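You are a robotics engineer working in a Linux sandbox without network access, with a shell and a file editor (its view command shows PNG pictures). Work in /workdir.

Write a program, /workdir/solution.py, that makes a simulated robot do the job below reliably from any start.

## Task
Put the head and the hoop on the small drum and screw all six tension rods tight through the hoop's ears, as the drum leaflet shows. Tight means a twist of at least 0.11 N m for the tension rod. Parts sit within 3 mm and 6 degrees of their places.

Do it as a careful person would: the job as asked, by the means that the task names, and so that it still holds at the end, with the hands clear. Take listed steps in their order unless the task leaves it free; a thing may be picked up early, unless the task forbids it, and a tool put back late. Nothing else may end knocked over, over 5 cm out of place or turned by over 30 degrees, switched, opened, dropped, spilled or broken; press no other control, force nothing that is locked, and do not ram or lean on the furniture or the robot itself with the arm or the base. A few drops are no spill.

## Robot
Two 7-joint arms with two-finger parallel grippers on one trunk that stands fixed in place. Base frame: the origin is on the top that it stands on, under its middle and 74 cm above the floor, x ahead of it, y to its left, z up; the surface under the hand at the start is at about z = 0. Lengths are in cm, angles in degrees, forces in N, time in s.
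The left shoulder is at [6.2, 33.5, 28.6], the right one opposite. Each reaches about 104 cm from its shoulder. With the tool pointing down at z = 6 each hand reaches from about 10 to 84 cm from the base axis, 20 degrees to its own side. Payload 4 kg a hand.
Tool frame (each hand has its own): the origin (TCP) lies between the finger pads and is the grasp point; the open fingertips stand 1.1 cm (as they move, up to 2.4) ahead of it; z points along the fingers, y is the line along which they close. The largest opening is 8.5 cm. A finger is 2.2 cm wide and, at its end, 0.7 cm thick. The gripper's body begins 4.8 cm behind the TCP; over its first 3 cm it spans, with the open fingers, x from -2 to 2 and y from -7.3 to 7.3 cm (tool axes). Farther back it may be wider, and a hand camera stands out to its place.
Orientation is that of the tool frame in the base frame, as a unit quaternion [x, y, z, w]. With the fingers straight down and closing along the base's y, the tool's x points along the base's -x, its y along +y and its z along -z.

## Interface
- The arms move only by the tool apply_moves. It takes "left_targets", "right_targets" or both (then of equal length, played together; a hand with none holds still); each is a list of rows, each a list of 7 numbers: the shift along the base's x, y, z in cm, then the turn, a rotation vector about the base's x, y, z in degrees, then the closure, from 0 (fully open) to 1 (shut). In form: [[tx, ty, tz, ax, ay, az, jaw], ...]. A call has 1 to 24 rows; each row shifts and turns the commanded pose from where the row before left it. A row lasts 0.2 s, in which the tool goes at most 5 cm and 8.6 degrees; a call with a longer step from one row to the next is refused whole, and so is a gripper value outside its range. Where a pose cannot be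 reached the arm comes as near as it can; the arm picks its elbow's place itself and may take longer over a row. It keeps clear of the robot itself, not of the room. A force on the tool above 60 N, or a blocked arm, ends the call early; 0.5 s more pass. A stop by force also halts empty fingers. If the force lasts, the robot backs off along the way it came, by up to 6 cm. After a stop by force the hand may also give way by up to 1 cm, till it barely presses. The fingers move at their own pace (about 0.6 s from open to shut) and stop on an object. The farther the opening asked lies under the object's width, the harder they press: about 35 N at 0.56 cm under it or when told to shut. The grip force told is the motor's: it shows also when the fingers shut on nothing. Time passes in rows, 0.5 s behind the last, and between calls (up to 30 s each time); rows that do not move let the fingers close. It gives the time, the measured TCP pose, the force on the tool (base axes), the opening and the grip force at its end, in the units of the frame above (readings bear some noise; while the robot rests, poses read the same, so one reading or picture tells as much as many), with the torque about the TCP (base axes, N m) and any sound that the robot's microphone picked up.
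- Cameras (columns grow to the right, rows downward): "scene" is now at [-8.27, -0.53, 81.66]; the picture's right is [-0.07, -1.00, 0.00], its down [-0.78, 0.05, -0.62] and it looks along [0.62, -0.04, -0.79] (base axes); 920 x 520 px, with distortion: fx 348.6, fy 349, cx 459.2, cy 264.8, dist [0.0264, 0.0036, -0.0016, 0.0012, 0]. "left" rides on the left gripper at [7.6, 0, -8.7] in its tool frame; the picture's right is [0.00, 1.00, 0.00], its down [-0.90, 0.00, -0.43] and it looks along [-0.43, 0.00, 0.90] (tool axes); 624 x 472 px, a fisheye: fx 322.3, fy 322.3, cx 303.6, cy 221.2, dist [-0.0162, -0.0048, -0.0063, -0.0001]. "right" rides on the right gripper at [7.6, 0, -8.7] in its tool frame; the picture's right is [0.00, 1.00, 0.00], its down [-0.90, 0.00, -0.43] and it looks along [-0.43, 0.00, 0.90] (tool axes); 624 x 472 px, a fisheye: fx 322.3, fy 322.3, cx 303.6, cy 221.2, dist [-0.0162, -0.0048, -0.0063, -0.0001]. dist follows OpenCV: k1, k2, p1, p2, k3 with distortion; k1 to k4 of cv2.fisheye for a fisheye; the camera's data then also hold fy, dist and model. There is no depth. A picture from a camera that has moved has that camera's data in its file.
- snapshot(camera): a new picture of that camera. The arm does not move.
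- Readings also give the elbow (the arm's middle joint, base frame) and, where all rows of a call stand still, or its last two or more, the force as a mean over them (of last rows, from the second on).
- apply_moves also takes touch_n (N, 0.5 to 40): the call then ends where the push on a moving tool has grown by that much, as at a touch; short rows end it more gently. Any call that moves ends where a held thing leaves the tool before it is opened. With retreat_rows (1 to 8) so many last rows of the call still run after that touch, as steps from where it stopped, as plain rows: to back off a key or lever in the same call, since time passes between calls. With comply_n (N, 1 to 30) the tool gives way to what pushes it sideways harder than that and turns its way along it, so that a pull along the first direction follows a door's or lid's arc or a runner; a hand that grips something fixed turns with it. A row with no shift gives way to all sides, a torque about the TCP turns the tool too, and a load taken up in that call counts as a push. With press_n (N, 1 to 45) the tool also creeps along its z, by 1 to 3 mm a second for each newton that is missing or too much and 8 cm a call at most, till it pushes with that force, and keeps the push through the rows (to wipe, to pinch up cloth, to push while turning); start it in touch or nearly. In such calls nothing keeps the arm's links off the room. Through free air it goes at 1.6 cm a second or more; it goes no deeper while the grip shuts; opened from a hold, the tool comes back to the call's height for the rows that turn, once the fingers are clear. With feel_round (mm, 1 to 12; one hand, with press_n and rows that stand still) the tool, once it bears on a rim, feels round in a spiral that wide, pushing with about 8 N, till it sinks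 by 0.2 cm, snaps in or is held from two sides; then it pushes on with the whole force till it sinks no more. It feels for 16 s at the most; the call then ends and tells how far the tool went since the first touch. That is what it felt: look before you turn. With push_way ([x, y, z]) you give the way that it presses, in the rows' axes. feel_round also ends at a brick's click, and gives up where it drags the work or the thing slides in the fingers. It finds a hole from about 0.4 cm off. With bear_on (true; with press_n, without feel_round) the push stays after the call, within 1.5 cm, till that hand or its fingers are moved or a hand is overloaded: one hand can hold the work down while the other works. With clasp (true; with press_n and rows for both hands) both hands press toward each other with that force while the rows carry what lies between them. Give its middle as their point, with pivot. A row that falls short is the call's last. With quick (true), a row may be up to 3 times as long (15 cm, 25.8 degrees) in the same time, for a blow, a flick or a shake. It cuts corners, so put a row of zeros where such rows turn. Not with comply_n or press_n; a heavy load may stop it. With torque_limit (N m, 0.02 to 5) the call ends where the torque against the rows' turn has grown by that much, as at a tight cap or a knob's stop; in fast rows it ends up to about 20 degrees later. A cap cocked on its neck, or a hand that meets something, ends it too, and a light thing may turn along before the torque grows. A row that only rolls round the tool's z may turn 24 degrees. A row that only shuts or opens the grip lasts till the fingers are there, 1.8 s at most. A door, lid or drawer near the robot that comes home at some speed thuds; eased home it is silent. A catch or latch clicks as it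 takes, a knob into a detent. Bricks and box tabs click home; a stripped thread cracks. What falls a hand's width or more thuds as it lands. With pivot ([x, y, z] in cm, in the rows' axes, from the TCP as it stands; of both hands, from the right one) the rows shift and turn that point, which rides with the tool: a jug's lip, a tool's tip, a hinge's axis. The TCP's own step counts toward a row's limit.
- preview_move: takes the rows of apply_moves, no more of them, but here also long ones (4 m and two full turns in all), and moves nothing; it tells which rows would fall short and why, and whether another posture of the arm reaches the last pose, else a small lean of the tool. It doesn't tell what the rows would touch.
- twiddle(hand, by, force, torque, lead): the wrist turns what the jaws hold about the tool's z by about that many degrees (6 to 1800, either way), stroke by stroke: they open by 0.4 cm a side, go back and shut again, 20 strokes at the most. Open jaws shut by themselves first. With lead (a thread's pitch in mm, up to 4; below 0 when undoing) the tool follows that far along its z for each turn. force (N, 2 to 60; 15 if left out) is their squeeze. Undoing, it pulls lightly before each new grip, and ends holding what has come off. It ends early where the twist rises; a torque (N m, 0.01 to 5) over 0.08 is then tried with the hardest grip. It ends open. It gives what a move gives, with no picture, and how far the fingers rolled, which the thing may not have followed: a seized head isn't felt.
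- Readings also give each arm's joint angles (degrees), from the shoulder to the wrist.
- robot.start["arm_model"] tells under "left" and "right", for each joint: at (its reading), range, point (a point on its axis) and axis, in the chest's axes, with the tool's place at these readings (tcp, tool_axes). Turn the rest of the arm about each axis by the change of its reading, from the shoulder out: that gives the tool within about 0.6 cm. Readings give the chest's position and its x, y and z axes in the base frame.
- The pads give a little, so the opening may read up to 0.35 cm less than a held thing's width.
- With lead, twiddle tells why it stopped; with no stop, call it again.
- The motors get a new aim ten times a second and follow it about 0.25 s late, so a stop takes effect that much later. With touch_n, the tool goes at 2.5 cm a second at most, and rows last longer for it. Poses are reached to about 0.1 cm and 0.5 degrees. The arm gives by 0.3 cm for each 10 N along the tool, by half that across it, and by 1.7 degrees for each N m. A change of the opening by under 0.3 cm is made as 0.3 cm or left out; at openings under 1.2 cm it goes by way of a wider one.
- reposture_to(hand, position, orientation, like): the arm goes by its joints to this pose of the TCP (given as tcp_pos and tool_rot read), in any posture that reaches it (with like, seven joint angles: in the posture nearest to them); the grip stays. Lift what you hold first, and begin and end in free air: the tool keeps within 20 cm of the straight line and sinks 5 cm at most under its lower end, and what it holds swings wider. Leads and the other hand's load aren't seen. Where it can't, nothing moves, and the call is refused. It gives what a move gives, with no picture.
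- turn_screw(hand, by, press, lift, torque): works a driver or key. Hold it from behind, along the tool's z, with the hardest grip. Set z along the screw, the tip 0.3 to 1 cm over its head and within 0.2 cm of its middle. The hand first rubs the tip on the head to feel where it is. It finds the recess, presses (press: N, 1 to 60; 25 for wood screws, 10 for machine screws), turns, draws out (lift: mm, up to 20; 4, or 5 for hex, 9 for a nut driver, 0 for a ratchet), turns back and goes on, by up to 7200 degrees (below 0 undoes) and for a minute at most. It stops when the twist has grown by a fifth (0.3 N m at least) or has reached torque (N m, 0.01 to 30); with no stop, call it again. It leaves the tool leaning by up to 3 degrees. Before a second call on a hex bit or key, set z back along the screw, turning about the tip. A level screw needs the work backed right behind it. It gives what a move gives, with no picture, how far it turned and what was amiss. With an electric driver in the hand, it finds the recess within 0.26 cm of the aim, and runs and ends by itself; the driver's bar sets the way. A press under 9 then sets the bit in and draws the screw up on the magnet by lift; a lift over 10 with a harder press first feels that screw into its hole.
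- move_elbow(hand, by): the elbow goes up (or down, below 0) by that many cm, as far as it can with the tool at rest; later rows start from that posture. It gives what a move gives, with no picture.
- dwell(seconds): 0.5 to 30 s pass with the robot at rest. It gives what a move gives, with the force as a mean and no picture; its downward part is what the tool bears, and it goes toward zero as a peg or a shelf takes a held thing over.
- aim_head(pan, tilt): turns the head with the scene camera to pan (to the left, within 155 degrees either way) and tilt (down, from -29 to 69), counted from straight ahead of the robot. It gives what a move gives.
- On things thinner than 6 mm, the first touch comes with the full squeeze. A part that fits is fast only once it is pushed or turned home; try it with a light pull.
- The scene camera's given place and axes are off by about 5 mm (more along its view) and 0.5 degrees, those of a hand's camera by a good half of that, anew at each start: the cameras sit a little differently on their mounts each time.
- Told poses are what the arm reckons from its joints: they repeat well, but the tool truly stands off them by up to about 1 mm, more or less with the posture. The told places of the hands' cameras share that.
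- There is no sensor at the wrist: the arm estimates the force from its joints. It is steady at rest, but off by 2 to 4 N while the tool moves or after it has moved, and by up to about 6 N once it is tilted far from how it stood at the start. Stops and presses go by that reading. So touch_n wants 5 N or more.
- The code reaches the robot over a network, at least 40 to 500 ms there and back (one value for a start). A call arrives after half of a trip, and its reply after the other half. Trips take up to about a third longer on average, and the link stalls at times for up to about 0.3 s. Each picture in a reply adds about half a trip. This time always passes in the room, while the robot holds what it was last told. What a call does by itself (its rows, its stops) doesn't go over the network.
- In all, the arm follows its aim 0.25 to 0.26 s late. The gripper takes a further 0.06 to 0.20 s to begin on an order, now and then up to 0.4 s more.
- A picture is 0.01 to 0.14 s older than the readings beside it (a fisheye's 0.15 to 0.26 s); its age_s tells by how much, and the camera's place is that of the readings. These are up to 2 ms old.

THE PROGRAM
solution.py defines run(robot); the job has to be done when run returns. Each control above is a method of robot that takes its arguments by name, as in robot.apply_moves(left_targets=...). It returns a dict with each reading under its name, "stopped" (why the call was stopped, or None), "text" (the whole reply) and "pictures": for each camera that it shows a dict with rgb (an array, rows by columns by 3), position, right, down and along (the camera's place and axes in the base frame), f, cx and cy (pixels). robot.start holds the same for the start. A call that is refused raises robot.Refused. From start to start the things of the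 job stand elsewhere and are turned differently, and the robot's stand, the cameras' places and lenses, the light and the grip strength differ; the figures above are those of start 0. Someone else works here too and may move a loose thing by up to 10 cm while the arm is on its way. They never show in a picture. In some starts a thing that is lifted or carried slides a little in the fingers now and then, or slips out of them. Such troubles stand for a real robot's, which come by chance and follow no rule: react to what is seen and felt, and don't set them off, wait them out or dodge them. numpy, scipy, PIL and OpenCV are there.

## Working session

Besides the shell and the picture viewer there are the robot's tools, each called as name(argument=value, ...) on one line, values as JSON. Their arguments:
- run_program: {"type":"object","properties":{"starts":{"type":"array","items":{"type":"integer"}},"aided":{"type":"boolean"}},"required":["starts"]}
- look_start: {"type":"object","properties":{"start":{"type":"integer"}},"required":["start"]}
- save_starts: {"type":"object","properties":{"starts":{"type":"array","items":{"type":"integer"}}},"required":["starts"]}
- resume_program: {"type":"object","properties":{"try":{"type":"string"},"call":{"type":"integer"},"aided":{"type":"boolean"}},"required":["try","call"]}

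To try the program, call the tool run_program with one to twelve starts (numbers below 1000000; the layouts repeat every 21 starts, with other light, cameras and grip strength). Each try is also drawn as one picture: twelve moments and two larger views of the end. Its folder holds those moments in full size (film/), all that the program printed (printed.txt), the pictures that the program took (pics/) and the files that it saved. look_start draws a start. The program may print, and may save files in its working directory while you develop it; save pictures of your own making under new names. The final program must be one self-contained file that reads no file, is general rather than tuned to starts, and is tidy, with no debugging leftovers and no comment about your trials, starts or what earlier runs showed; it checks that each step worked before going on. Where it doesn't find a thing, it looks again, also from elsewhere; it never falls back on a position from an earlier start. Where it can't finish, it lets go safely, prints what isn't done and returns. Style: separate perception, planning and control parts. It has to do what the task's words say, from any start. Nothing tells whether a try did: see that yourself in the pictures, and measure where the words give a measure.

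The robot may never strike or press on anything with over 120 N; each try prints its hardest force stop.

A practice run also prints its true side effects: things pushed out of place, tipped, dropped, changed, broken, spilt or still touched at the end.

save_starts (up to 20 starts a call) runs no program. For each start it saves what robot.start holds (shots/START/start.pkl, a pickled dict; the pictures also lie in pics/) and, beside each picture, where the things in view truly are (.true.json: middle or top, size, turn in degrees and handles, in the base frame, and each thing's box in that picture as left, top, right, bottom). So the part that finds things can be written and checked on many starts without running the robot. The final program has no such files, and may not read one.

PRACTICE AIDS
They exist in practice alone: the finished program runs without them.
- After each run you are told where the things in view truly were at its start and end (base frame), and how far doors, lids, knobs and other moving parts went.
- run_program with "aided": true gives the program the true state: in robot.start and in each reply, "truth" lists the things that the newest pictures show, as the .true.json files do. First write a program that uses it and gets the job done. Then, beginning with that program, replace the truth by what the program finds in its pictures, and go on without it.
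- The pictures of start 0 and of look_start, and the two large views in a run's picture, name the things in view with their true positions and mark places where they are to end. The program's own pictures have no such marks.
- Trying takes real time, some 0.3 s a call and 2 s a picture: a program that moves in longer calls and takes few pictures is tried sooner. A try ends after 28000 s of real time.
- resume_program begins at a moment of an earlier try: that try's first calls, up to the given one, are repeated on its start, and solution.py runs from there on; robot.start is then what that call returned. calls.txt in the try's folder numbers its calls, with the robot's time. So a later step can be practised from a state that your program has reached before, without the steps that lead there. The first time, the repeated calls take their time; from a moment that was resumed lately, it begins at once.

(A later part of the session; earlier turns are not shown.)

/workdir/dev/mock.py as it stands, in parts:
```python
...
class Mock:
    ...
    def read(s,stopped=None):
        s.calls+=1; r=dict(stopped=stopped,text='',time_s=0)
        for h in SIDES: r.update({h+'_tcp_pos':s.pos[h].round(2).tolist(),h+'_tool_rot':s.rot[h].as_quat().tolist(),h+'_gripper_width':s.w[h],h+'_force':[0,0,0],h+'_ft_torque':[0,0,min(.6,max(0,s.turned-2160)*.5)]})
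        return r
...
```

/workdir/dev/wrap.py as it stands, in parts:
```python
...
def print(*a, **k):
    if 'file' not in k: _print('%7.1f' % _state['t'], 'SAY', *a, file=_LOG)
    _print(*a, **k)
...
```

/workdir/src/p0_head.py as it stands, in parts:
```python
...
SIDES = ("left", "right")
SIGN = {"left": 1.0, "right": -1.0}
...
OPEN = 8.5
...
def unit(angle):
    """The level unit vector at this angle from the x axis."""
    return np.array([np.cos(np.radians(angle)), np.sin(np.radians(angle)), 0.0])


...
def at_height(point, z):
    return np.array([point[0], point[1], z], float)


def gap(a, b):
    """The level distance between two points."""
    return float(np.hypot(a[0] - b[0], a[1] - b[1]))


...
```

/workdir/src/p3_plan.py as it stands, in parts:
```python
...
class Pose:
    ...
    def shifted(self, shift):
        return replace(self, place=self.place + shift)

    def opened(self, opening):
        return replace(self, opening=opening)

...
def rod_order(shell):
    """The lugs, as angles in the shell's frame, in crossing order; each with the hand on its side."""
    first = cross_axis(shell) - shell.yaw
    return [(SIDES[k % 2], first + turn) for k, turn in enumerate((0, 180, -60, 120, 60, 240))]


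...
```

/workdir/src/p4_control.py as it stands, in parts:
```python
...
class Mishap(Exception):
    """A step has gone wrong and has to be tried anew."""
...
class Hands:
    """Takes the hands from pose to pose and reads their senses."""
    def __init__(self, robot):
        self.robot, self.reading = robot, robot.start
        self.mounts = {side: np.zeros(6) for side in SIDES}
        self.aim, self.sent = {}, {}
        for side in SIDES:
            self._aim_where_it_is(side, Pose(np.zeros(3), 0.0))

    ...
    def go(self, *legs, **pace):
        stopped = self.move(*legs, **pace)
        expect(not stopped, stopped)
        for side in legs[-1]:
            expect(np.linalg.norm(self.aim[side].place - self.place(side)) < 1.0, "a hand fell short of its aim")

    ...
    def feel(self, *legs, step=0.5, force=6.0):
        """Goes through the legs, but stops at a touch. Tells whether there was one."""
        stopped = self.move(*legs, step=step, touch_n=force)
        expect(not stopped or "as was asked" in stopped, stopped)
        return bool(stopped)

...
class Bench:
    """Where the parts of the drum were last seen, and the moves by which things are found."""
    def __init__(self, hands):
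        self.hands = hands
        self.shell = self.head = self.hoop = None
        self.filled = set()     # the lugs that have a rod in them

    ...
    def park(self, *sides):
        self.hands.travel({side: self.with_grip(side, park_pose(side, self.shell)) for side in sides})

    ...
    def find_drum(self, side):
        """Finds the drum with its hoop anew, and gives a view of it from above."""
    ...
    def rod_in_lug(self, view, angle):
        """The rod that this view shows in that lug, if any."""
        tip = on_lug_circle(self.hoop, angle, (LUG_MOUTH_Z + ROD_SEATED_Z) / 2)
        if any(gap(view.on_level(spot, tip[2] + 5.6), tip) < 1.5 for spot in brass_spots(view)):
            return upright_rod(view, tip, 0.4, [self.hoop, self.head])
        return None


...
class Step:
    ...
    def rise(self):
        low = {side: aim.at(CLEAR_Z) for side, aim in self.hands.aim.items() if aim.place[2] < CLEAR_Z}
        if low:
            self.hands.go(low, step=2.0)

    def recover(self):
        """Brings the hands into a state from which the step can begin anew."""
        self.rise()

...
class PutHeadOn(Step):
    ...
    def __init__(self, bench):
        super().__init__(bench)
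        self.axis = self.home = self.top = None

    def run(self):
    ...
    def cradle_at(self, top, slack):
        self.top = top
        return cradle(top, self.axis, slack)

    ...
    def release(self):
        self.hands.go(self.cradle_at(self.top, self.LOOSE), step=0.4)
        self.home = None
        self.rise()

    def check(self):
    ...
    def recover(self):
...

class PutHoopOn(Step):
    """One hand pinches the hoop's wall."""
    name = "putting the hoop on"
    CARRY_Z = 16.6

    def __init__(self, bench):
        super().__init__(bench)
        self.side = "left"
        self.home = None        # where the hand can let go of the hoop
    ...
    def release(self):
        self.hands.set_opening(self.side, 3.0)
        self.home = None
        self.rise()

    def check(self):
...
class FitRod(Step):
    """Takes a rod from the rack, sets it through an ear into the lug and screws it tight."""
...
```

```bash
cd /workdir && sed -n 341,650p src/p4_control.py
```

```text
        if gap(hoop.place, shell.place) < 2 * HEAD_RADIUS:
            pinch = pinch.shifted(0.55 * UP)
        expect(not hands.feel({side: pinch.shifted(3 * UP)}, {side: pinch}, force=10), "the fingers met something")
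        self.home = pinch.opened(0.0)
        self.held = hoop, self.home
        hands.go({side: self.home})
        expect(0.15 < hands.width(side) < 0.7, "the fingers have missed the hoop")
        if hoop.place[2] < LUG_TOP_Z and gap(hoop.place, shell.place) < 21.5:
            away = unit(bearing(hoop.place - shell.place)) * (21.5 - gap(hoop.place, shell.place))
            self.home = self.home.shifted(away)
            hands.go({side: self.home.shifted(0.3 * UP)}, step=0.8)
        hands.go({side: self.home.shifted((self.CARRY_Z - hoop.place[2]) * UP)}, step=1.5)

    def measure(self):
        """Sees how the hoop hangs in the fingers now. Gives the view."""
        view, aim, (hoop, then) = self.hands.look(self.side), self.hands.aim[self.side], self.held
        hoop = find_held_hoop(view, hoop.carried(then.place, aim.attitude * then.attitude.inv(), aim.place))
        expect(hoop.is_seen(0.4) and self.hands.width(self.side) > 0.15, "the hoop has slipped")
        self.held = hoop, aim
        return view

    def level_at(self, place):
        """The aim that holds the hoop level at this place, with its ears in line with the lugs."""
        hoop, aim = self.held
        aim = carrying(aim, hoop, Part(HOOP, place, hoop.yaw + wrap(self.bench.shell.yaw - hoop.yaw, 60.0)))
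        expect(np.hypot(aim.lean, aim.roll) < 22, "the hoop droops too much")
        return {self.side: aim}

    def set_on_head(self):
        hands, bench = self.hands, self.bench
        self.measure()
        hands.go(self.level_at(at_height(self.held[0].place, self.CARRY_Z)), step=1.5, turn=4.0)
        for height, step in ((self.CARRY_Z, 2.0), (HOOP_SEATED_Z + 1.5, 1.0)):
            hands.go(self.level_at(at_height(bench.head.place, height)), step=step, turn=4.0)
            view = self.measure()
            head = follow(view, bench.head, 0.6, scene=[self.held[0]])
            expect(head.is_seen(), "the head is not where it was seen")
            bench.head = head
        hands.go(self.level_at(at_height(bench.head.place, HOOP_SEATED_Z + 1.2)), step=0.5, turn=2.0)
        seated = self.level_at(at_height(bench.head.place, HOOP_SEATED_Z))[self.side]
        self.home = seated.at(max(seated.place[2], HEAD_SEATED_Z + fingertip(0) + 0.12))
        hands.feel({self.side: self.home}, step=0.25)
        self.release()

    def release(self):
        self.hands.set_opening(self.side, 3.0)
        self.home = None
        self.rise()

    def check(self):
        bench = self.bench
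        view = bench.look_down(self.side)
        hoop = follow(view, Part(HOOP, at_height(bench.head.place, HOOP_SEATED_Z), bench.shell.yaw), 0.8, 1.0, 4.0, 4.0)
        expect(hoop.is_seen(), "the hoop is not on the drum")
        head = follow(view, bench.head, 0.6, scene=[hoop])
        expect(abs(hoop.place[2] - HOOP_SEATED_Z) < 0.3 and hoop.lean < 2.0 and gap(hoop.place, head.place) < 0.3
               and abs(hoop.yaw - bench.shell.yaw) < 1.5, "the hoop does not sit well")
        bench.hoop, bench.head = hoop.at(HOOP_SEATED_Z), head

    def recover(self):
        if self.home is not None:
            self.hands.go({self.side: self.home.at(self.hands.aim[self.side].place[2])}, step=2.0)
            self.hands.feel({self.side: self.home})
            self.release()
        self.rise()


class FitRod(Step):
    """Takes a rod from the rack, sets it through an ear into the lug and screws it tight."""

    def __init__(self, bench, number):
        super().__init__(bench)
        self.name = f"screwing in rod {number + 1}"
        self.side, self.angle = rod_order(bench.shell)[number]
        self.begun = False
        self.home = None        # the place in the rack of the held rod's tip
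        self.grip = None        # the held rod's tip in the tool frame
        self.wing = None        # the grasp on the rod once it is in the lug
        self.turned = 0.0
        self.free_twists = []   # what the wrist reads while the rod runs free

    def run(self):
        standing = self.begun and self.look_again()
        self.begun = True
        if standing:
            self.take_wing(standing)
        else:
            if self.grip is None:
                self.pick_up()
            self.set_in()
        self.bench.filled.add(self.angle)
        self.screw_in()
        self.hands.set_opening(self.side, ROD_OPENING)
        self.rise()

    def look_again(self):
        """Finds the drum anew. Gives the rod that stands in this lug already, if any."""
        view = self.bench.find_drum(self.side)
        return self.bench.rod_in_lug(view, self.angle) if self.grip is None else None

    def pinch(self, pose):
        """Comes down on a wing and shuts the fingers."""
        hands, side = self.hands, self.side
        hands.go({side: pose.shifted(3 * UP)}, step=2.0)
        expect(not hands.feel({side: pose}, force=10), "the fingers met something")
        self.shut()

    def shut(self):
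        self.hands.set_opening(self.side, 0.0)
        expect(0.6 < self.hands.width(self.side) < 1.0, "the fingers have missed the wing")

    def pick_up(self):
        hands, bench, side = self.hands, self.bench, self.side
        rods = next(filter(None, (find_racked_rods(view, bench.shell) for view in bench.overviews(side))), None)
        expect(rods, "no rod is to be seen in the racks")
        rod = min(rods, key=lambda rod: gap(rod.place, bench.shell.place + [0, SIGN[side] * 12, 0]))
        hands.travel({side: look_pose(rod.place + ROD_LENGTH * UP, SIGN[side] * 180, 14.0, 15.0, 3.0)})
        rod = upright_rod(hands.look(side), rod.place, 0.6, [RACK_TOP])
        expect(rod.is_seen(), "the rod is not where it was seen")
        self.pinch(rod_pinch(side, rod))
        self.home, self.grip = rod.place, (hands.place(side)[2] - ROD_RACKED_Z) * UP
        hands.go({side: hands.aim[side].shifted(4 * UP)}, step=1.0)

    def measure(self, view):
        """Sees how the rod hangs in the fingers now."""
        rod = find_held_rod(view, self.grip)
        expect(self.hands.width(self.side) > 0.5 and rod.is_seen(0.4), "the rod has slipped")
        grip = view.tool.inv().apply(rod.place - view.tcp)
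        if np.linalg.norm(grip - self.grip) > 0.18:
            self.grip = grip
        return rod

    def tip_at(self, point):
        aim = self.hands.aim[self.side]
        return {self.side: replace(aim, place=point - aim.attitude.apply(self.grip))}

    def tip_height(self):
        return self.hands.place(self.side)[2] - self.grip[2]

    def see_drum(self, view, shift, turn, *scene):
        hoop = follow(view, self.bench.hoop, shift, turn=turn, scene=[*scene, *self.bench.drum()])
        expect(hoop.is_seen(0.4), "the drum is not where it was seen")
        self.bench.note_drum(hoop)

    def ear(self):
        return on_lug_circle(self.bench.hoop, self.angle, EAR_Z)

    def set_in(self):
        hands, bench, side = self.hands, self.bench, self.side
        hands.travel({side: lug_look_pose(side, bench.shell, self.angle)})
        view = hands.look(side)
        rod = self.measure(view)
        self.see_drum(view, 0.6, 3.0, rod)
        shell = follow(view, Part(SHELL, at_height(bench.hoop.place, RIM_Z), bench.hoop.yaw), 0.2, turn=1.5,
                       scene=[rod, bench.hoop, *bench.drum()])
        if shell.found("lug", "bore") > 0.3:
            bench.shell = shell
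        hands.go(self.tip_at(self.ear() + 3 * UP), step=2.0)
        hands.feel(self.tip_at(self.ear() + 0.8 * UP))
        view = hands.look(side)
        self.see_drum(view, 0.3, 1.0, self.measure(view))
        self.through_ear()
        self.into_lug()

    def through_ear(self):
        hands, side = self.hands, self.side
        for _ in range(3):
            hands.feel(self.tip_at(self.ear() + 0.4 * UP), self.tip_at(self.ear() - 0.8 * UP), step=0.3)
            if self.tip_height() < EAR_Z - 0.45:
                return
            view = hands.look(side)
            rod = follow(view, held_rod(view, [*self.grip[:2], view.tcp[2] - EAR_Z]), 0.3)
            expect(rod.is_seen(0.4), "the rod has slipped")
            self.grip = view.tool.inv().apply(rod.place - view.tcp)
            self.see_drum(view, 0.3, 1.0, rod)
            hands.go({side: hands.aim[side].shifted(0.6 * UP)})
        raise Mishap("the rod does not go through the ear")

    def into_lug(self):
        hands, side = self.hands, self.side
        mouth = on_lug_circle(self.bench.shell, self.angle, LUG_MOUTH_Z)
        for force in (6.0, 8.0):
            points = [point for point in (mouth + 0.8 * UP, mouth - 0.6 * UP) if point[2] < self.tip_height()]
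            if self.tip_height() > LUG_MOUTH_Z + 0.15:
                hands.feel(*map(self.tip_at, points), step=0.3, force=force)
        if self.tip_height() > LUG_MOUTH_Z + 0.15:
            hands.seek_hole(side)
        expect(hands.width(side) > 0.5, "the rod has slipped")
        aim = hands.aim[side]
        self.wing = Pose(at_height(aim.place + aim.attitude.apply(self.grip), LUG_MOUTH_Z + ROD_GRIP), aim.yaw, opening=0.0)
        self.grip, self.turned = None, 0.0

    def take_wing(self, rod):
        """Takes hold again of a rod that stands in its lug."""
        pose = rod_pinch(self.side, rod.at(LUG_MOUTH_Z), ROD_OPENING)
        self.hands.travel({self.side: pose.shifted(3 * UP)})
        self.pinch(pose)
        if self.angle not in self.bench.filled or self.turned > THREAD_TURN + 180:
            self.hands.seek_hole(self.side)
        self.wing = pose.opened(0.0)
        self.turned = min(self.turned, THREAD_TURN)

    def make_room(self, room):
        """Takes a new grip half a turn back if the wrist cannot turn on by so much."""
        hands, side = self.hands, self.side
        if hands.aim[side].yaw - room < STROKE_END[side]:
            back = replace(self.wing, yaw=hands.aim[side].yaw, opening=ROD_OPENING)
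            hands.set_opening(side, ROD_OPENING)
            hands.go({side: back})
            hands.go({side: replace(back, yaw=back.yaw + 180)}, turn=12.0)
            self.shut()

    def turn(self, by, pace, **guard):
        """Turns the rod on by so much, or as far as the wrist goes. Tells whether a rising twist stopped it."""
        hands, side = self.hands, self.side
        self.make_room(1.0)
        start = replace(hands.aim[side], lean=0.0, roll=0.0)
        if start.angles.tolist() != hands.aim[side].angles.tolist():
            hands.go({side: start})
        stopped = hands.move({side: replace(start, yaw=max(start.yaw - by, STROKE_END[side]))}, turn=pace, **guard)
        self.turned += start.yaw - hands.aim[side].yaw
        expect(not stopped or "torque grew" in stopped, stopped)
        return bool(stopped)

    def is_tight(self):
        """Turns on a little. The wrist's reading of the twist wanders, so the drum has to be seen to come along too,
        which takes several times the twist that is asked for."""
        hands, side = self.hands, self.side
        self.make_room(5.0)
        self.see_drum(hands.look(side), 0.6, 4.0)
        before, free = self.bench.hoop.yaw, np.median(self.free_twists or [0.0])
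        for _ in range(4):
            self.turn(1.0, 1.0)
            if hands.twist(side) - free > STUCK_TWIST:
                return True
        self.see_drum(hands.look(side), 0.6, 4.0)
        return before - self.bench.hoop.yaw > 0.7 and hands.twist(side) - free > TIGHT_TWIST

    def screw_in(self):
        while self.turned < 2 * THREAD_TURN:
            short = THREAD_TURN - self.turned
            if short > 14:
                if not self.turn(short - 12, 12.0, torque_limit=0.35):
                    self.free_twists.append(self.hands.twist(self.side))
                    continue
            elif short > 1:
                self.turn(short - 0.5, 1.5, torque_limit=0.4)
            elif short < -10:
                self.turn(20.0, 2.0, torque_limit=0.3)
            if self.is_tight():
                return
        raise Mishap("the rod does not come tight")

    def recover(self):
        hands, side = self.hands, self.side
        if self.grip is not None:
            in_ear = gap(hands.place(side), self.ear()) < 1.0 and self.tip_height() < EAR_Z - 0.45
            if in_ear or hands.width(side) < 0.5:
                self.grip = None
        if self.grip is None:
            hands.set_opening(side, ROD_OPENING)
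        self.rise()

    def give_up(self):
        """Puts a rod that is still in the fingers back into its rack."""
        hands, side = self.hands, self.side
        if self.grip is not None:
            hands.travel({side: Pose(at_height(self.home, 15.0), SIGN[side] * 180, opening=0.0)})
            hands.feel(self.tip_at(at_height(self.home, RACK_TOP_Z + 0.8)), self.tip_at(self.home))
            if self.tip_height() > RACK_TOP_Z - 0.5:
                hands.seek_hole(side)
            self.grip = None
            self.recover()


def attempt(step, tries=5):
    """Runs a step until it has worked. Tells whether it has."""
    def succeeds(action):
        try:
            action()
        except (Mishap, step.hands.robot.Refused) as trouble:
            print(f"Trouble while {step.name}: {trouble}")
            return False
        return True

    for _ in range(tries):
        if succeeds(step.run):
            return True
        any(succeeds(step.recover) for _ in range(3))
    succeeds(step.give_up)
    return False


def run(robot):
    bench = Bench(Hands(robot))
    for kind in (TakePosture, MeasureShell, PutHeadOn, PutHoopOn):
        if not attempt(kind(bench)):
            print("Not done:", kind.name)
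            return
    for number in range(6):
        step = FitRod(bench, number)
        if not attempt(step):
            print("Not done:", step.name)
    bench.park(*SIDES)
```

```bash
cd /workdir && cat dev/wrap.py dev/mock.py dev/lab.py dev/build.sh; ls runs; ls dev
```

```text
# ================================================================ development only
import pickle as _pk, sys as _sys, time as _time, json as _json
_LOG = open('log.txt', 'a', buffering=1)
np.set_printoptions(precision=2, suppress=True, linewidth=250)
def log(*a): print(*a, file=_LOG)
_state = dict(n=0, truth=[], t=0)
def _where():
    f, names = _sys._getframe(2), []
    while f:
        n = f.f_code.co_name
        if 'self' in f.f_locals and isinstance(f.f_locals['self'], (Step, Bench)): names.append(n if n != 'run' else type(f.f_locals['self']).__name__)
        f = f.f_back
    return '.'.join(names[::-1])
class _Robot:
    def __init__(s, robot): s._r = robot; s.start = robot.start; s.Refused = robot.Refused; s.known = set(robot.start) | {'truth', 'pictures'}
    def __getattr__(s, name):
        def call(**k):
            try: r = getattr(s._r, name)(**k)
            except s.Refused as e: log('REFUSED', name, _where(), e); raise
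            if 'time_s' in r: _state['t'] = r['time_s']
            if name == 'snapshot': _state['truth'] = r.get('truth') or []; _state['pic'] = r['pictures'][k['camera']]
            elif name != 'dwell':
                hs = [h for h in SIDES if h + '_targets' in k or k.get('hand') == h]
                o = {a: b for a, b in k.items() if not a.endswith('_targets') and a not in ('position', 'orientation', 'like', 'hand')}
                for h in hs:
                    y, l, ro = (Rotation.from_quat(r[h + '_tool_rot']) * DOWN.inv()).as_euler('ZYX', degrees=True)
                    log('%7.1f' % r['time_s'], _where(), h, len(k.get(h + '_targets', ())), o or '', 'P', r[h + '_tcp_pos'], 'A %.1f %.1f %.1f' % (y, l, ro), 'F', r[h + '_force'], 'T', r[h + '_ft_torque'], 'w', r[h + '_gripper_width'], 'J7', r[h + '_joint angles'][6], 'E', np.round(r[h + '_elbow']).tolist())
                if r['stopped']: log('    STOP', r['stopped'])
                extra = [l for l in r['text'].split('\n') if l.strip() and l.split(':')[0] not in s.known and 'stopped' not in l and 'allow a turn' not in l and 'mean force' not in l]
                if extra: log('    TEXT', str(extra)[:400])
            return r
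        return call
_look = Hands.look
def _look2(self, side):
    v = _look(self, side); _state['n'] += 1; v.truth = _state['truth']; v.number = _state['n']; tag = _where()
    _pk.dump(dict(picture=_state['pic'], side=side, tcp=v.tcp, mount=v.mount.copy(), opening=self.width(side), truth=v.truth, tag=tag), open('%03d_%s_%s.pkl' % (v.number, tag, side), 'wb'))
    log('%7.1f' % _state['t'], 'LOOK', v.number, tag, side, v.tcp)
    return v
Hands.look = _look2
_NAMES = {id(SHELL): 'shell', id(HEAD): 'head', id(HOOP): 'hoop', id(ROD): 'rod', id(FINGERS): 'fingers'}
def _err(view, p):
    n = _NAMES[id(p.shape)]; ts = [t for t in getattr(view, 'truth', []) if n in t['name']]
    if not ts: return ''
    c = p.to_base(np.array([0, 0, dict(shell=-4.25, head=-0.7, hoop=-1.05, rod=3.25)[n]]))
    t = min(ts, key=lambda t: np.linalg.norm(c - t['centre']))
    return 'ERR %s yaw %.1f tilt %s' % (c - t['centre'], 0 if n == 'head' else wrap(p.yaw - t['yaw'], 180 if n == 'rod' else 60), t.get('tilt'))
def _logfit(view, p, what):
    if p is None: log('    FIT', what, None); return
    log('    FIT', what, getattr(view, 'number', 0), _NAMES[id(p.shape)], p.pose, ' '.join('%s %d/%d' % (k, v[1], v[0]) for k, v in sorted(p.match.items())), _err(view, p))
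_depth = [0]
def _spy(name):
    f = globals()[name]
    def g(view, *a, **k):
        _depth[0] += 1; t = _time.process_time()
        try: r = f(view, *a, **k)
        finally: _depth[0] -= 1
        if not _depth[0]:
            for p in (r if isinstance(r, list) else [r]): _logfit(view, p, name + ' %.1fs' % (_time.process_time() - t))
        return r
    globals()[name] = g
for _n in ('follow', 'find_ring', 'upright_rod', 'find_racked_rods', 'find_held_rod', 'find_held_hoop', 'find_fingers'): _spy(_n)
_cal = calibrate
def calibrate(s, f):
    r = _cal(s, f); log('    CAL', r[0].pose, 'misfit %.2f' % r[1], len(f), {v.side: v.mount for v, _ in s}, _err(s[0][0], r[0])); return r
_print = print
def print(*a, **k):
    if 'file' not in k: _print('%7.1f' % _state['t'], 'SAY', *a, file=_LOG)
    _print(*a, **k)
_run = run
def run(robot):
    _run(_Robot(robot))

_move = Hands.move
def _move2(self, *legs, **k):
    r = _move(self, *legs, **k)
    for h in legs[-1]: log('    OFF', h, self.place(h) - self.aim[h].place)
    return r
Hands.move = _move2
"""Exercises the control flow with a kinematic robot and stubbed perception; injects random troubles."""
import sys,os,pickle,random,glob,io,contextlib,traceback
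os.chdir('/tmp'); src=''.join(open('/workdir/src/%s.py'%f).read() for f in ('p0_head','p1_see','p2_find','p3_plan','p4_control'))
open('/tmp/mock_src.py','w').write(src); exec(compile(src,'/tmp/mock_src.py','exec'))
START=pickle.load(open('/workdir/shots/0/start.pkl','rb')); P=0
def bad(k=1): return random.random()<P*k
def good(p):
    p=copy.copy(p); ok=not bad(); p.match={t:(40,40 if ok else 0) for g in p.shape.proof for t in g}; return p
def follow(view,guess,*a,**k):
    p=good(guess)
    if p.shape is HOOP and m.turned>2162 and m.swing: p.pose=p.pose-[0,0,0,1.5,0,0]; m.swing=False
    if bad(): p.pose=p.pose+np.random.normal(0,1,6)*[.3,.3,.3,1,2,2]
    return p
def find_ring(view,shape,heights): return None if bad(5) else good(Part(shape,{id(SHELL):(50,-1.5,9.5),id(HEAD):(47,-27,5.2),id(HOOP):(47,random.choice([24,18]),3.1) if len(heights)>1 else (50,-1.5,11.1)}[id(shape)],30))
def find_held_hoop(view,g): return follow(view,g)
def brass_spots(view): return [view.project(np.array([50,-1.5,12.2])+9.3*unit(a)) for a in range(30,390,60)] if random.random()<.5 else []
def find_racked_rods(view,d): return [] if bad(5) else [good(Part(ROD,(63.8,SIGN[view.side]*20,1.4)))]
def find_lying_rods(view,*a): return [] if bad(5) else [good(lying_rod(np.array([58,SIGN[view.side]*14,1.5]),random.uniform(0,360)))]
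def calibrate(s,f): return s[0][1],1.0
def grain_of(rgb,clear): return None
class Mock:
    class Refused(Exception): pass
    def __init__(s):
        s.start=START; s.pos={h:np.array(START[h+'_tcp_pos'],float) for h in SIDES}; s.rot={h:Rotation.from_quat(START[h+'_tool_rot']) for h in SIDES}; s.w={h:8.5 for h in SIDES}; s.swing=False; s.turned=0; s.calls=0; s.yaw={h:0 for h in SIDES}
    def read(s,stopped=None):
        s.calls+=1; r=dict(stopped=stopped,text='',time_s=0)
        for h in SIDES: r.update({h+'_tcp_pos':s.pos[h].round(2).tolist(),h+'_tool_rot':s.rot[h].as_quat().tolist(),h+'_gripper_width':s.w[h],h+'_force':[0,0,0],h+'_ft_torque':[0,0,min(.6,max(0,s.turned-2160)*.5)]})
        return r
    def dwell(s,seconds): return s.read()
    def snapshot(s,camera):
        ax=CAMERA_AXES@s.rot[camera].as_matrix().T; d=dict(START['pictures'][camera]); d.update(right=ax[0],down=ax[1],along=ax[2],rgb=d['rgb'][:40,:40]); return dict(pictures={camera:d})
    def reposture_to(s,hand,position,orientation,like):
        if bad(3): raise s.Refused('no')
        s.pos[hand]=np.array(position); s.rot[hand]=Rotation.from_quat(orientation); s.yaw[hand]=SIGN[hand]*180; return s.read()
    def apply_moves(s,**k):
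        hs=[h for h in SIDES if h+'_targets' in k]; n=len(k[hs[0]+'_targets']); assert 1<=n<=24 and all(len(k[h+'_targets'])==n for h in hs)
        import json; json.dumps(k)
        for i in range(n):
            for h in hs:
                r=np.array(k[h+'_targets'][i]); assert np.linalg.norm(r[:3])<=5 and 0<=r[6]<=1,r
                a=np.linalg.norm(r[3:6]); assert a<=8.6 or (a<=24 and not r[:5].any()),r
                s.pos[h]=s.pos[h]+r[:3]; s.rot[h]=Rotation.from_rotvec(r[3:6],degrees=True)*s.rot[h]; s.yaw[h]+=r[5]
                assert -25<SIGN[h]*s.yaw[h]<310,(h,s.yaw[h]); assert s.pos[h][2]>1.5,s.pos[h]
                w=8.5*(1-r[6]); neardrum=gap(s.pos[h],(50,-1.5))<12
                if w<0.1 and s.w[h]>1: s.w[h]=0 if bad() else 0.35 if s.pos[h][2]<5 or 11.5<s.pos[h][2]<13 else 0.8
                elif w>0.1: s.w[h]=w
                if not neardrum: s.turned=0
                elif s.w[h]==0.8 and s.pos[h][2]<15.5:
                    s.turned-=r[5]; s.swing=s.turned>2162
                    if 'torque_limit' in k and s.turned>2161: return s.read('the torque grew by the amount asked')
                if 'touch_n' in k and s.w[h]==0.8 and neardrum and s.pos[h][2]<14.0: s.pos[h][2]=14; return s.read("the force on the tool changed by as much as was asked; on the row's line")
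            if bad(0.01): return s.read('blocked')
            if 'touch_n' in k and bad(0.1): return s.read('the force on the tool changed by as much as was asked')
            if 'torque_limit' in k and bad(0.1): return s.read('the torque grew by the amount asked')
        return s.read()
from collections import Counter
C=Counter()
for seed in range(int(sys.argv[1])):
    random.seed(seed); np.random.seed(seed); P=0 if seed==0 else random.choice([.01,.03,.1]); m=Mock(); out=io.StringIO()
    try:
        with contextlib.redirect_stdout(out): run(m)
    except Exception: print(seed,out.getvalue()); traceback.print_exc(); break
    if seed==0: print('calls',m.calls,out.getvalue())
    C.update(l[:110] for l in out.getvalue().split('\n') if l)
    if any(w<1 for w in m.w.values()): C['ENDED SHUT']+=1
for k,v in C.most_common(int(sys.argv[2]) if len(sys.argv)>2 else 12): print(v,k)
import pickle,glob,os,sys,json,time,re
for _f in ('p0_head','p1_see','p2_find','p3_plan'): exec(open('/workdir/src/%s.py'%_f).read())
np.set_printoptions(precision=2,suppress=True,linewidth=200)
OPENS=dict(headup=5,headat=5,headlift=5,headover=5,headon=5,headoff=5,hoopup=3,rodlook=3,rodup=3,hooplift=.36,hoopover=.36,hoopnear=.36,hoopon=.36,rodgrip=.8,rodlift=.8,drumlook=.8,earlook=.8,rodin=.8,stroke=3.8,rodout=3.8)
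def load(f,mounts=None):
    d=pickle.load(open(f,'rb'))
    if 'picture' in d:
        v=View(d['picture'],d['side'],d['tcp'],d['mount'] if mounts is None else mounts[d['side']],d['opening']); v.raw=d['picture']['rgb']
    else:
        ax=np.array([d['right'],d['down'],d['along']]); tool=Rotation.from_matrix(ax.T@CAMERA_AXES)
        v=View(d,d['cam'],np.array(d['position'])-tool.apply(CAMERA_PLACE),np.zeros(6) if mounts is None else mounts[d['cam']],OPENS.get(f.split('_')[-2],8.5)); v.raw=d['rgb']
    v.truth=d['truth']; v.name=f; return v
def files(run,pat): return sorted(glob.glob(f'{run}/*_{pat}.pkl'))
def num(run,n): return glob.glob('%s/%03d_*.pkl'%(run,n))[0]
def tparts(v):
    out={'rods':[]}
    for t in v.truth:
        c=np.array(t['centre'],float); n=t['name']
        if 'shell' in n: out['shell']=Part(SHELL,[c[0],c[1],9.5],wrap(t['yaw'],60))
        elif 'head' in n: out['head']=Part(HEAD,c+[0,0,0.7])
        elif 'hoop' in n: out['hoop']=Part(HOOP,c+[0,0,1.0],wrap(t['yaw'],60))
        elif 'rod' in n: out['rods'].append(Part(ROD,c-[0,0,3.3],t['yaw']))
    return out
def draw(v,parts=(),box=None,sc=2):
    x0,y0,x1,y1=box or (0,0,624,472)
    im=cv2.resize(np.ascontiguousarray(v.raw[y0:y1,x0:x1,::-1]),None,fx=sc,fy=sc,interpolation=cv2.INTER_CUBIC)
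    for p in parts:
        P,T,tags=p.edges(v,[q for q in parts if q is not p])
        if not len(P): continue
        px,n=v.trace(p.to_base(P),T@p.axes().T); off,c=v.edge_offsets(px,n,1.0)
        for u,o,k in zip(px,off,c):
            q=((u-[x0,y0]+0.5)*sc-0.5); cv2.circle(im,(int(round(q[0]*4)),int(round(q[1]*4))),4,(0,200,0) if abs(o)<0.9 and k>8 else (0,0,255),-1,cv2.LINE_AA,2)
    cv2.putText(im,v.name.split('start')[-1][:-4],(3,12),0,0.45,(0,255,255),1)
    return im
def sheet(ims,cols,f='/workdir/dev/v.png'):
    ims=list(ims)
    while len(ims)%cols: ims.append(np.zeros_like(ims[0]))
    cv2.imwrite(f,np.vstack([np.hstack(ims[i:i+cols]) for i in range(0,len(ims),cols)]))
RUNS=sorted(glob.glob('/workdir/runs/014_*'))
def allmounts(): return pickle.load(open('/workdir/dev/mounts.pkl','rb'))
def ms(p): return ' '.join('%s %d/%d'%(k,v[1],v[0]) for k,v in sorted(p.match.items()))
#!/bin/sh
# usage: build.sh [extra files]   (none: the final file)
cd /workdir && cat src/p0_head.py src/p1_see.py src/p2_find.py src/p3_plan.py src/p4_control.py "$@" > solution.py && python3 -c "import ast;ast.parse(open('solution.py').read())" && wc -l solution.py
002_start0
003_start0
004_start0
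005_start0
006_start0
007_start0
008_start0
009_start0
010_start0
011_start1
011_start2
011_start3
011_start4
011_start5
011_start6
012_start1
012_start2
012_start4
012_start6
013_start1
014_start10
014_start11
014_start12
014_start13
014_start14
014_start15
014_start17
014_start3
014_start5
014_start7
014_start8
014_start9
015_start0
015_start11
015_start4
015_start9
016_start0
016_start11
016_start4
016_start9
aided1.py
base.py
build.sh
cam.py
crop.py
ctl.py
lab.py
leaf.png
mock.py
mont.py
mounts.pkl
old
sc0.png
sc1.png
sc2.png
sc3.png
t1.py
t2.py
tw.py
tw2.py
v.png
v1.png
v2.png
wrap.py
```

View /workdir/dev/leaf.png

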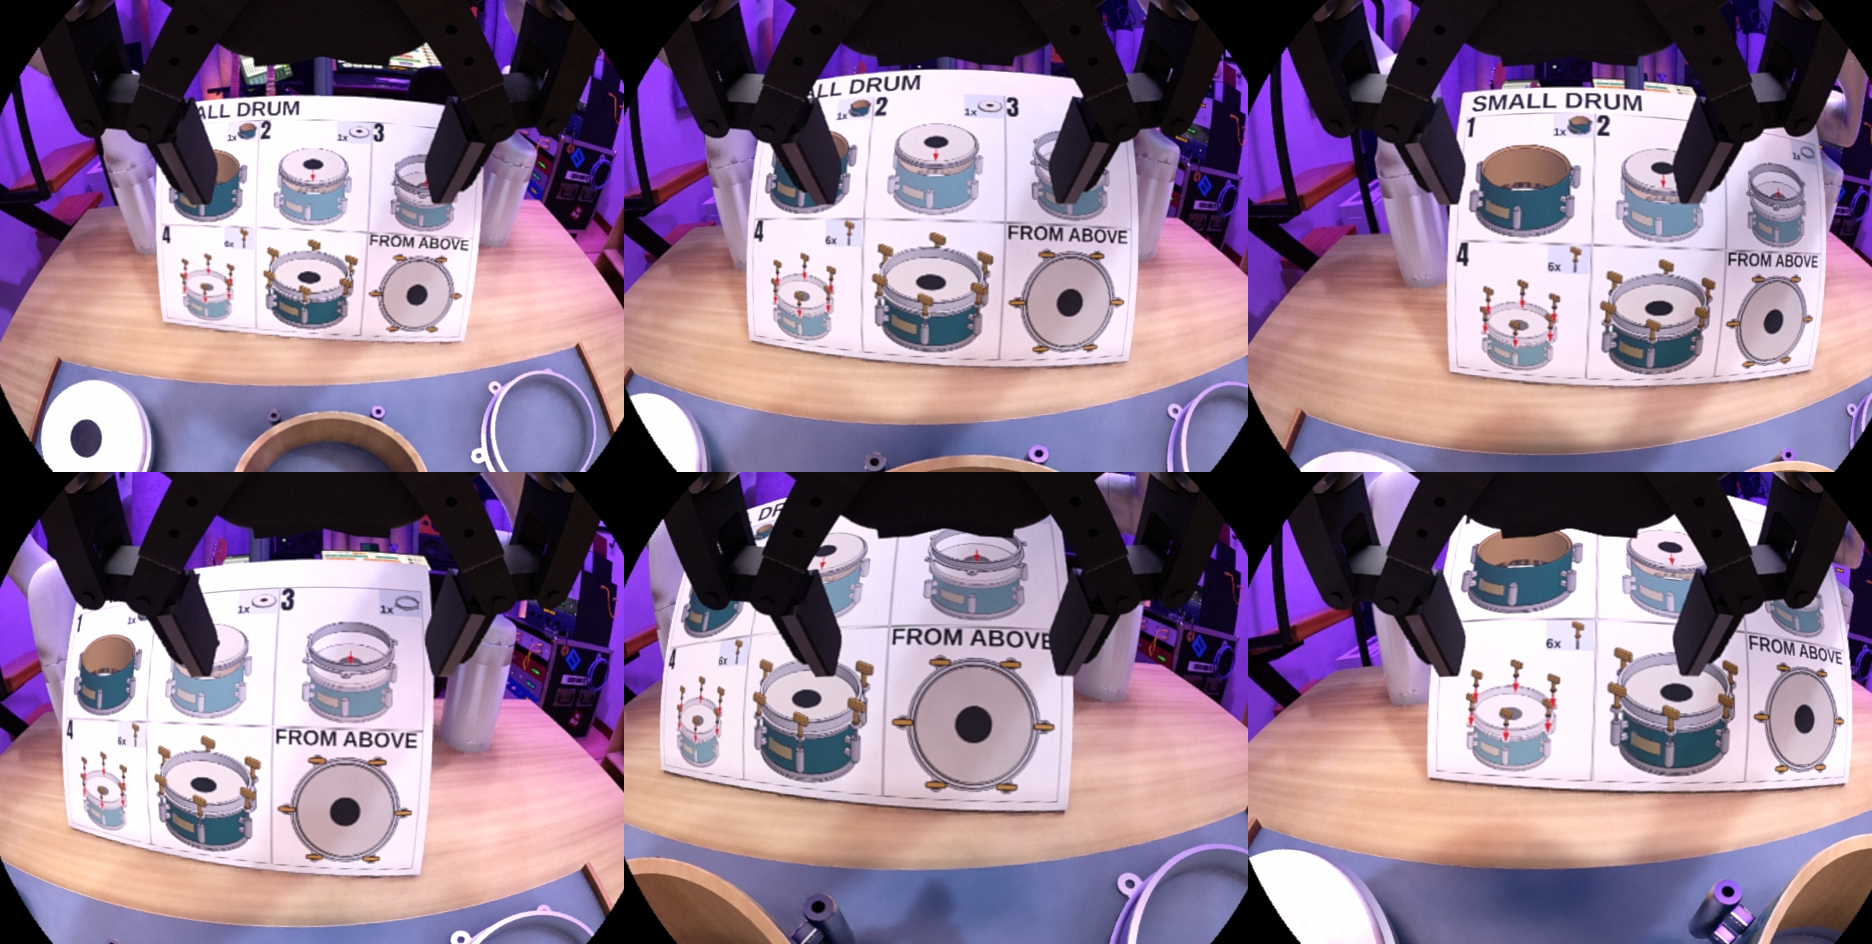

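View /workdir/start0/pics/000_scene.png

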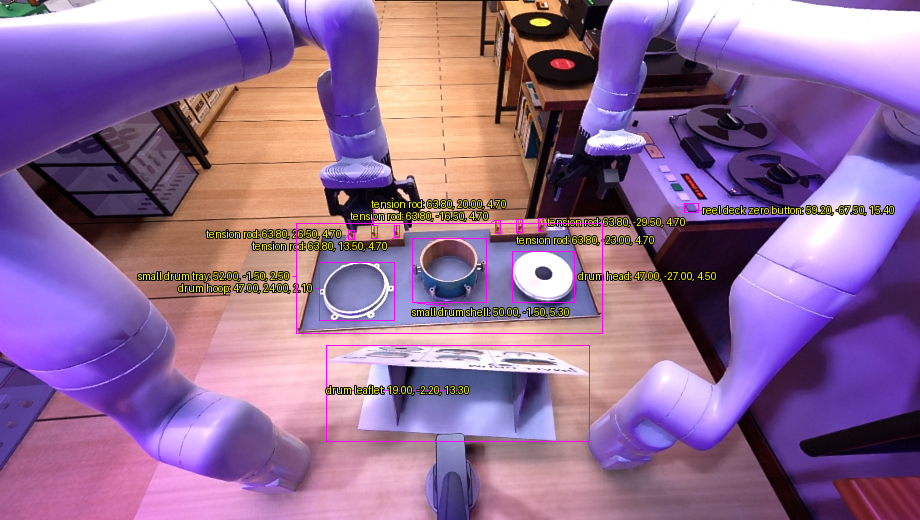

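```bash
cd /workdir && python3 - <<'EOF'
import re
p='src/p4_control.py'; s=open(p).read()
old=s[s.index("    def release(self):\n        self.hands.go(self.cradle_at(self.top, self.LOOSE)"):s.index("    def check(self):\n        bench = self.bench\n        bench.park(\"right\")")]
s=s.replace(old,'''    def release(self):
        apart = (self.LOOSE - self.FIRM) * unit(self.axis)
        self.hands.go({side: aim.shifted(SIGN[side] * apart) for side, aim in self.hands.aim.items()}, step=0.4)
        self.home = None
        self.rise()

''')
old=s[s.index("    def recover(self):\n        if self.home is not None:\n            self.hands.go(self.cradle_at(at_height(self.home"):s.index("class PutHoopOn")]
s=s.replace(old,'''    def recover(self):
        if self.home is not None:
            if gap(self.top, self.home) > 1.0:
                for place in (self.top, self.home):
                    self.hands.go(self.cradle_at(at_height(place, self.CARRY_Z), self.FIRM), step=1.2)
            self.hands.feel(self.cradle_at(self.home, self.FIRM), force=10)
            self.release()
        self.rise()


''')
s=s.replace('''        self.axis = self.home = self.top = None
''','''        self.axis = None        # the direction from the right hand to the left
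        self.top = None         # where the hands are to have the head's top
        self.home = None        # where they can let go of it
''')
s=s.replace('''    def __init__(self, bench, number):
        super().__init__(bench)
        self.name = f"screwing in rod {number + 1}"
        self.side, self.angle = rod_order(bench.shell)[number]
''','''    def __init__(self, bench, number, side, angle):
        super().__init__(bench)
        self.name = f"screwing in rod {number}"
        self.side, self.angle = side, angle
''')
s=s.replace("        self.free_twists = []   # what the wrist reads while the rod runs free","        self.free_twists = []   # the wrist's readings while the rod runs free")
s=s[:s.index("def attempt(step")]+'''class Inspect(Step):
    """Sees that the hoop is on its seat and that each lug has its rod."""
    name = "checking the finished drum"

    def run(self):
        bench = self.bench
        unseen = set(bench.filled)
        for side in SIDES:
            view = bench.find_drum(side)
            unseen = {angle for angle in unseen if not bench.rod_in_lug(view, angle)}
            if not unseen:
                return
        raise Mishap("not every rod is to be seen in its lug")


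class Withdraw(Step):
    name = "taking the hands clear"

    def run(self):
        self.rise()
        self.hands.go({side: aim.opened(OPEN) for side, aim in self.hands.aim.items()})
        if self.bench.shell:
            self.bench.park(*SIDES)


def succeeds(step, action):
    try:
        action()
    except (Mishap, step.hands.robot.Refused) as trouble:
        print(f"Trouble while {step.name}: {trouble}")
        return False
    return True


def attempt(step, tries=5):
    """Runs a step until it has worked. Tells whether it has."""
    for _ in range(tries):
        if succeeds(step, step.run):
            return True
        for _ in range(3):
            if succeeds(step, step.recover):
                break
    succeeds(step, step.give_up)
    return False


def assemble(bench):
    """Does the job in the leaflet's order. Gives the names of the steps that are left undone."""
    steps = [kind(bench) for kind in (TakePosture, MeasureShell, PutHeadOn, PutHoopOn)]
    for k, step in enumerate(steps):
        if not attempt(step):
            return [step.name for step in steps[k:]] + ["screwing in the six rods"]
    steps = [FitRod(bench, k + 1, side, angle) for k, (side, angle) in enumerate(rod_order(bench.shell))]
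    return [step.name for step in (*steps, Inspect(bench)) if not attempt(step)]


def run(robot):
    bench = Bench(Hands(robot))
    undone = assemble(bench)
    if not attempt(Withdraw(bench)):
        undone.append(Withdraw.name)
    print("Not done: " + "; ".join(undone) if undone else "The drum is assembled.")
'''
open(p,'w').write(s)
EOF
python3 dev/mock.py 60 30
```

```text
calls 603 Trouble while checking the finished drum: not every rod is to be seen in its lug
Trouble while checking the finished drum: not every rod is to be seen in its lug
Trouble while checking the finished drum: not every rod is to be seen in its lug
Trouble while checking the finished drum: not every rod is to be seen in its lug
Trouble while checking the finished drum: not every rod is to be seen in its lug
Not done: checking the finished drum

121 Trouble while checking the finished drum: not every rod is to be seen in its lug
50 Trouble while screwing in rod 1: the drum is not where it was seen
44 Trouble while screwing in rod 4: the drum is not where it was seen
41 Trouble while screwing in rod 2: the fingers have missed the wing
41 Trouble while screwing in rod 6: the fingers have missed the wing
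40 Trouble while screwing in rod 1: the fingers have missed the wing
36 Trouble while screwing in rod 2: the drum is not where it was seen
36 Trouble while screwing in rod 4: the fingers have missed the wing
35 Trouble while screwing in rod 3: the drum is not where it was seen
33 Trouble while screwing in rod 3: the fingers have missed the wing
29 Trouble while screwing in rod 5: the fingers have missed the wing
28 Trouble while screwing in rod 5: the drum is not where it was seen
28 Trouble while screwing in rod 6: the drum is not where it was seen
23 Trouble while finding the shell: the shell is not where it was seen
20 The drum is assembled.
20 Trouble while screwing in rod 1: blocked
19 Trouble while screwing in rod 2: blocked
18 Trouble while screwing in rod 4: blocked
18 Trouble while screwing in rod 6: blocked
17 Trouble while screwing in rod 5: blocked
14 Trouble while checking the finished drum: the drum is not where it was seen
13 Trouble while screwing in rod 3: blocked
11 Trouble while putting the head on: the head has left the hands
10 Trouble while putting the head on: the head has not come up with the hands
8 Not done: checking the finished drum
8 Trouble while putting the head on: blocked
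8 Trouble while putting the head on: the head is not where it was seen
7 Trouble while putting the head on: something is in the way beside the head
7 Trouble while screwing in rod 5: the fingers met something
6 Trouble while checking the finished drum: the hoop has left its seat
```

```bash
cd /workdir && dev/build.sh dev/wrap.py
```

```text
1490 solution.py
```

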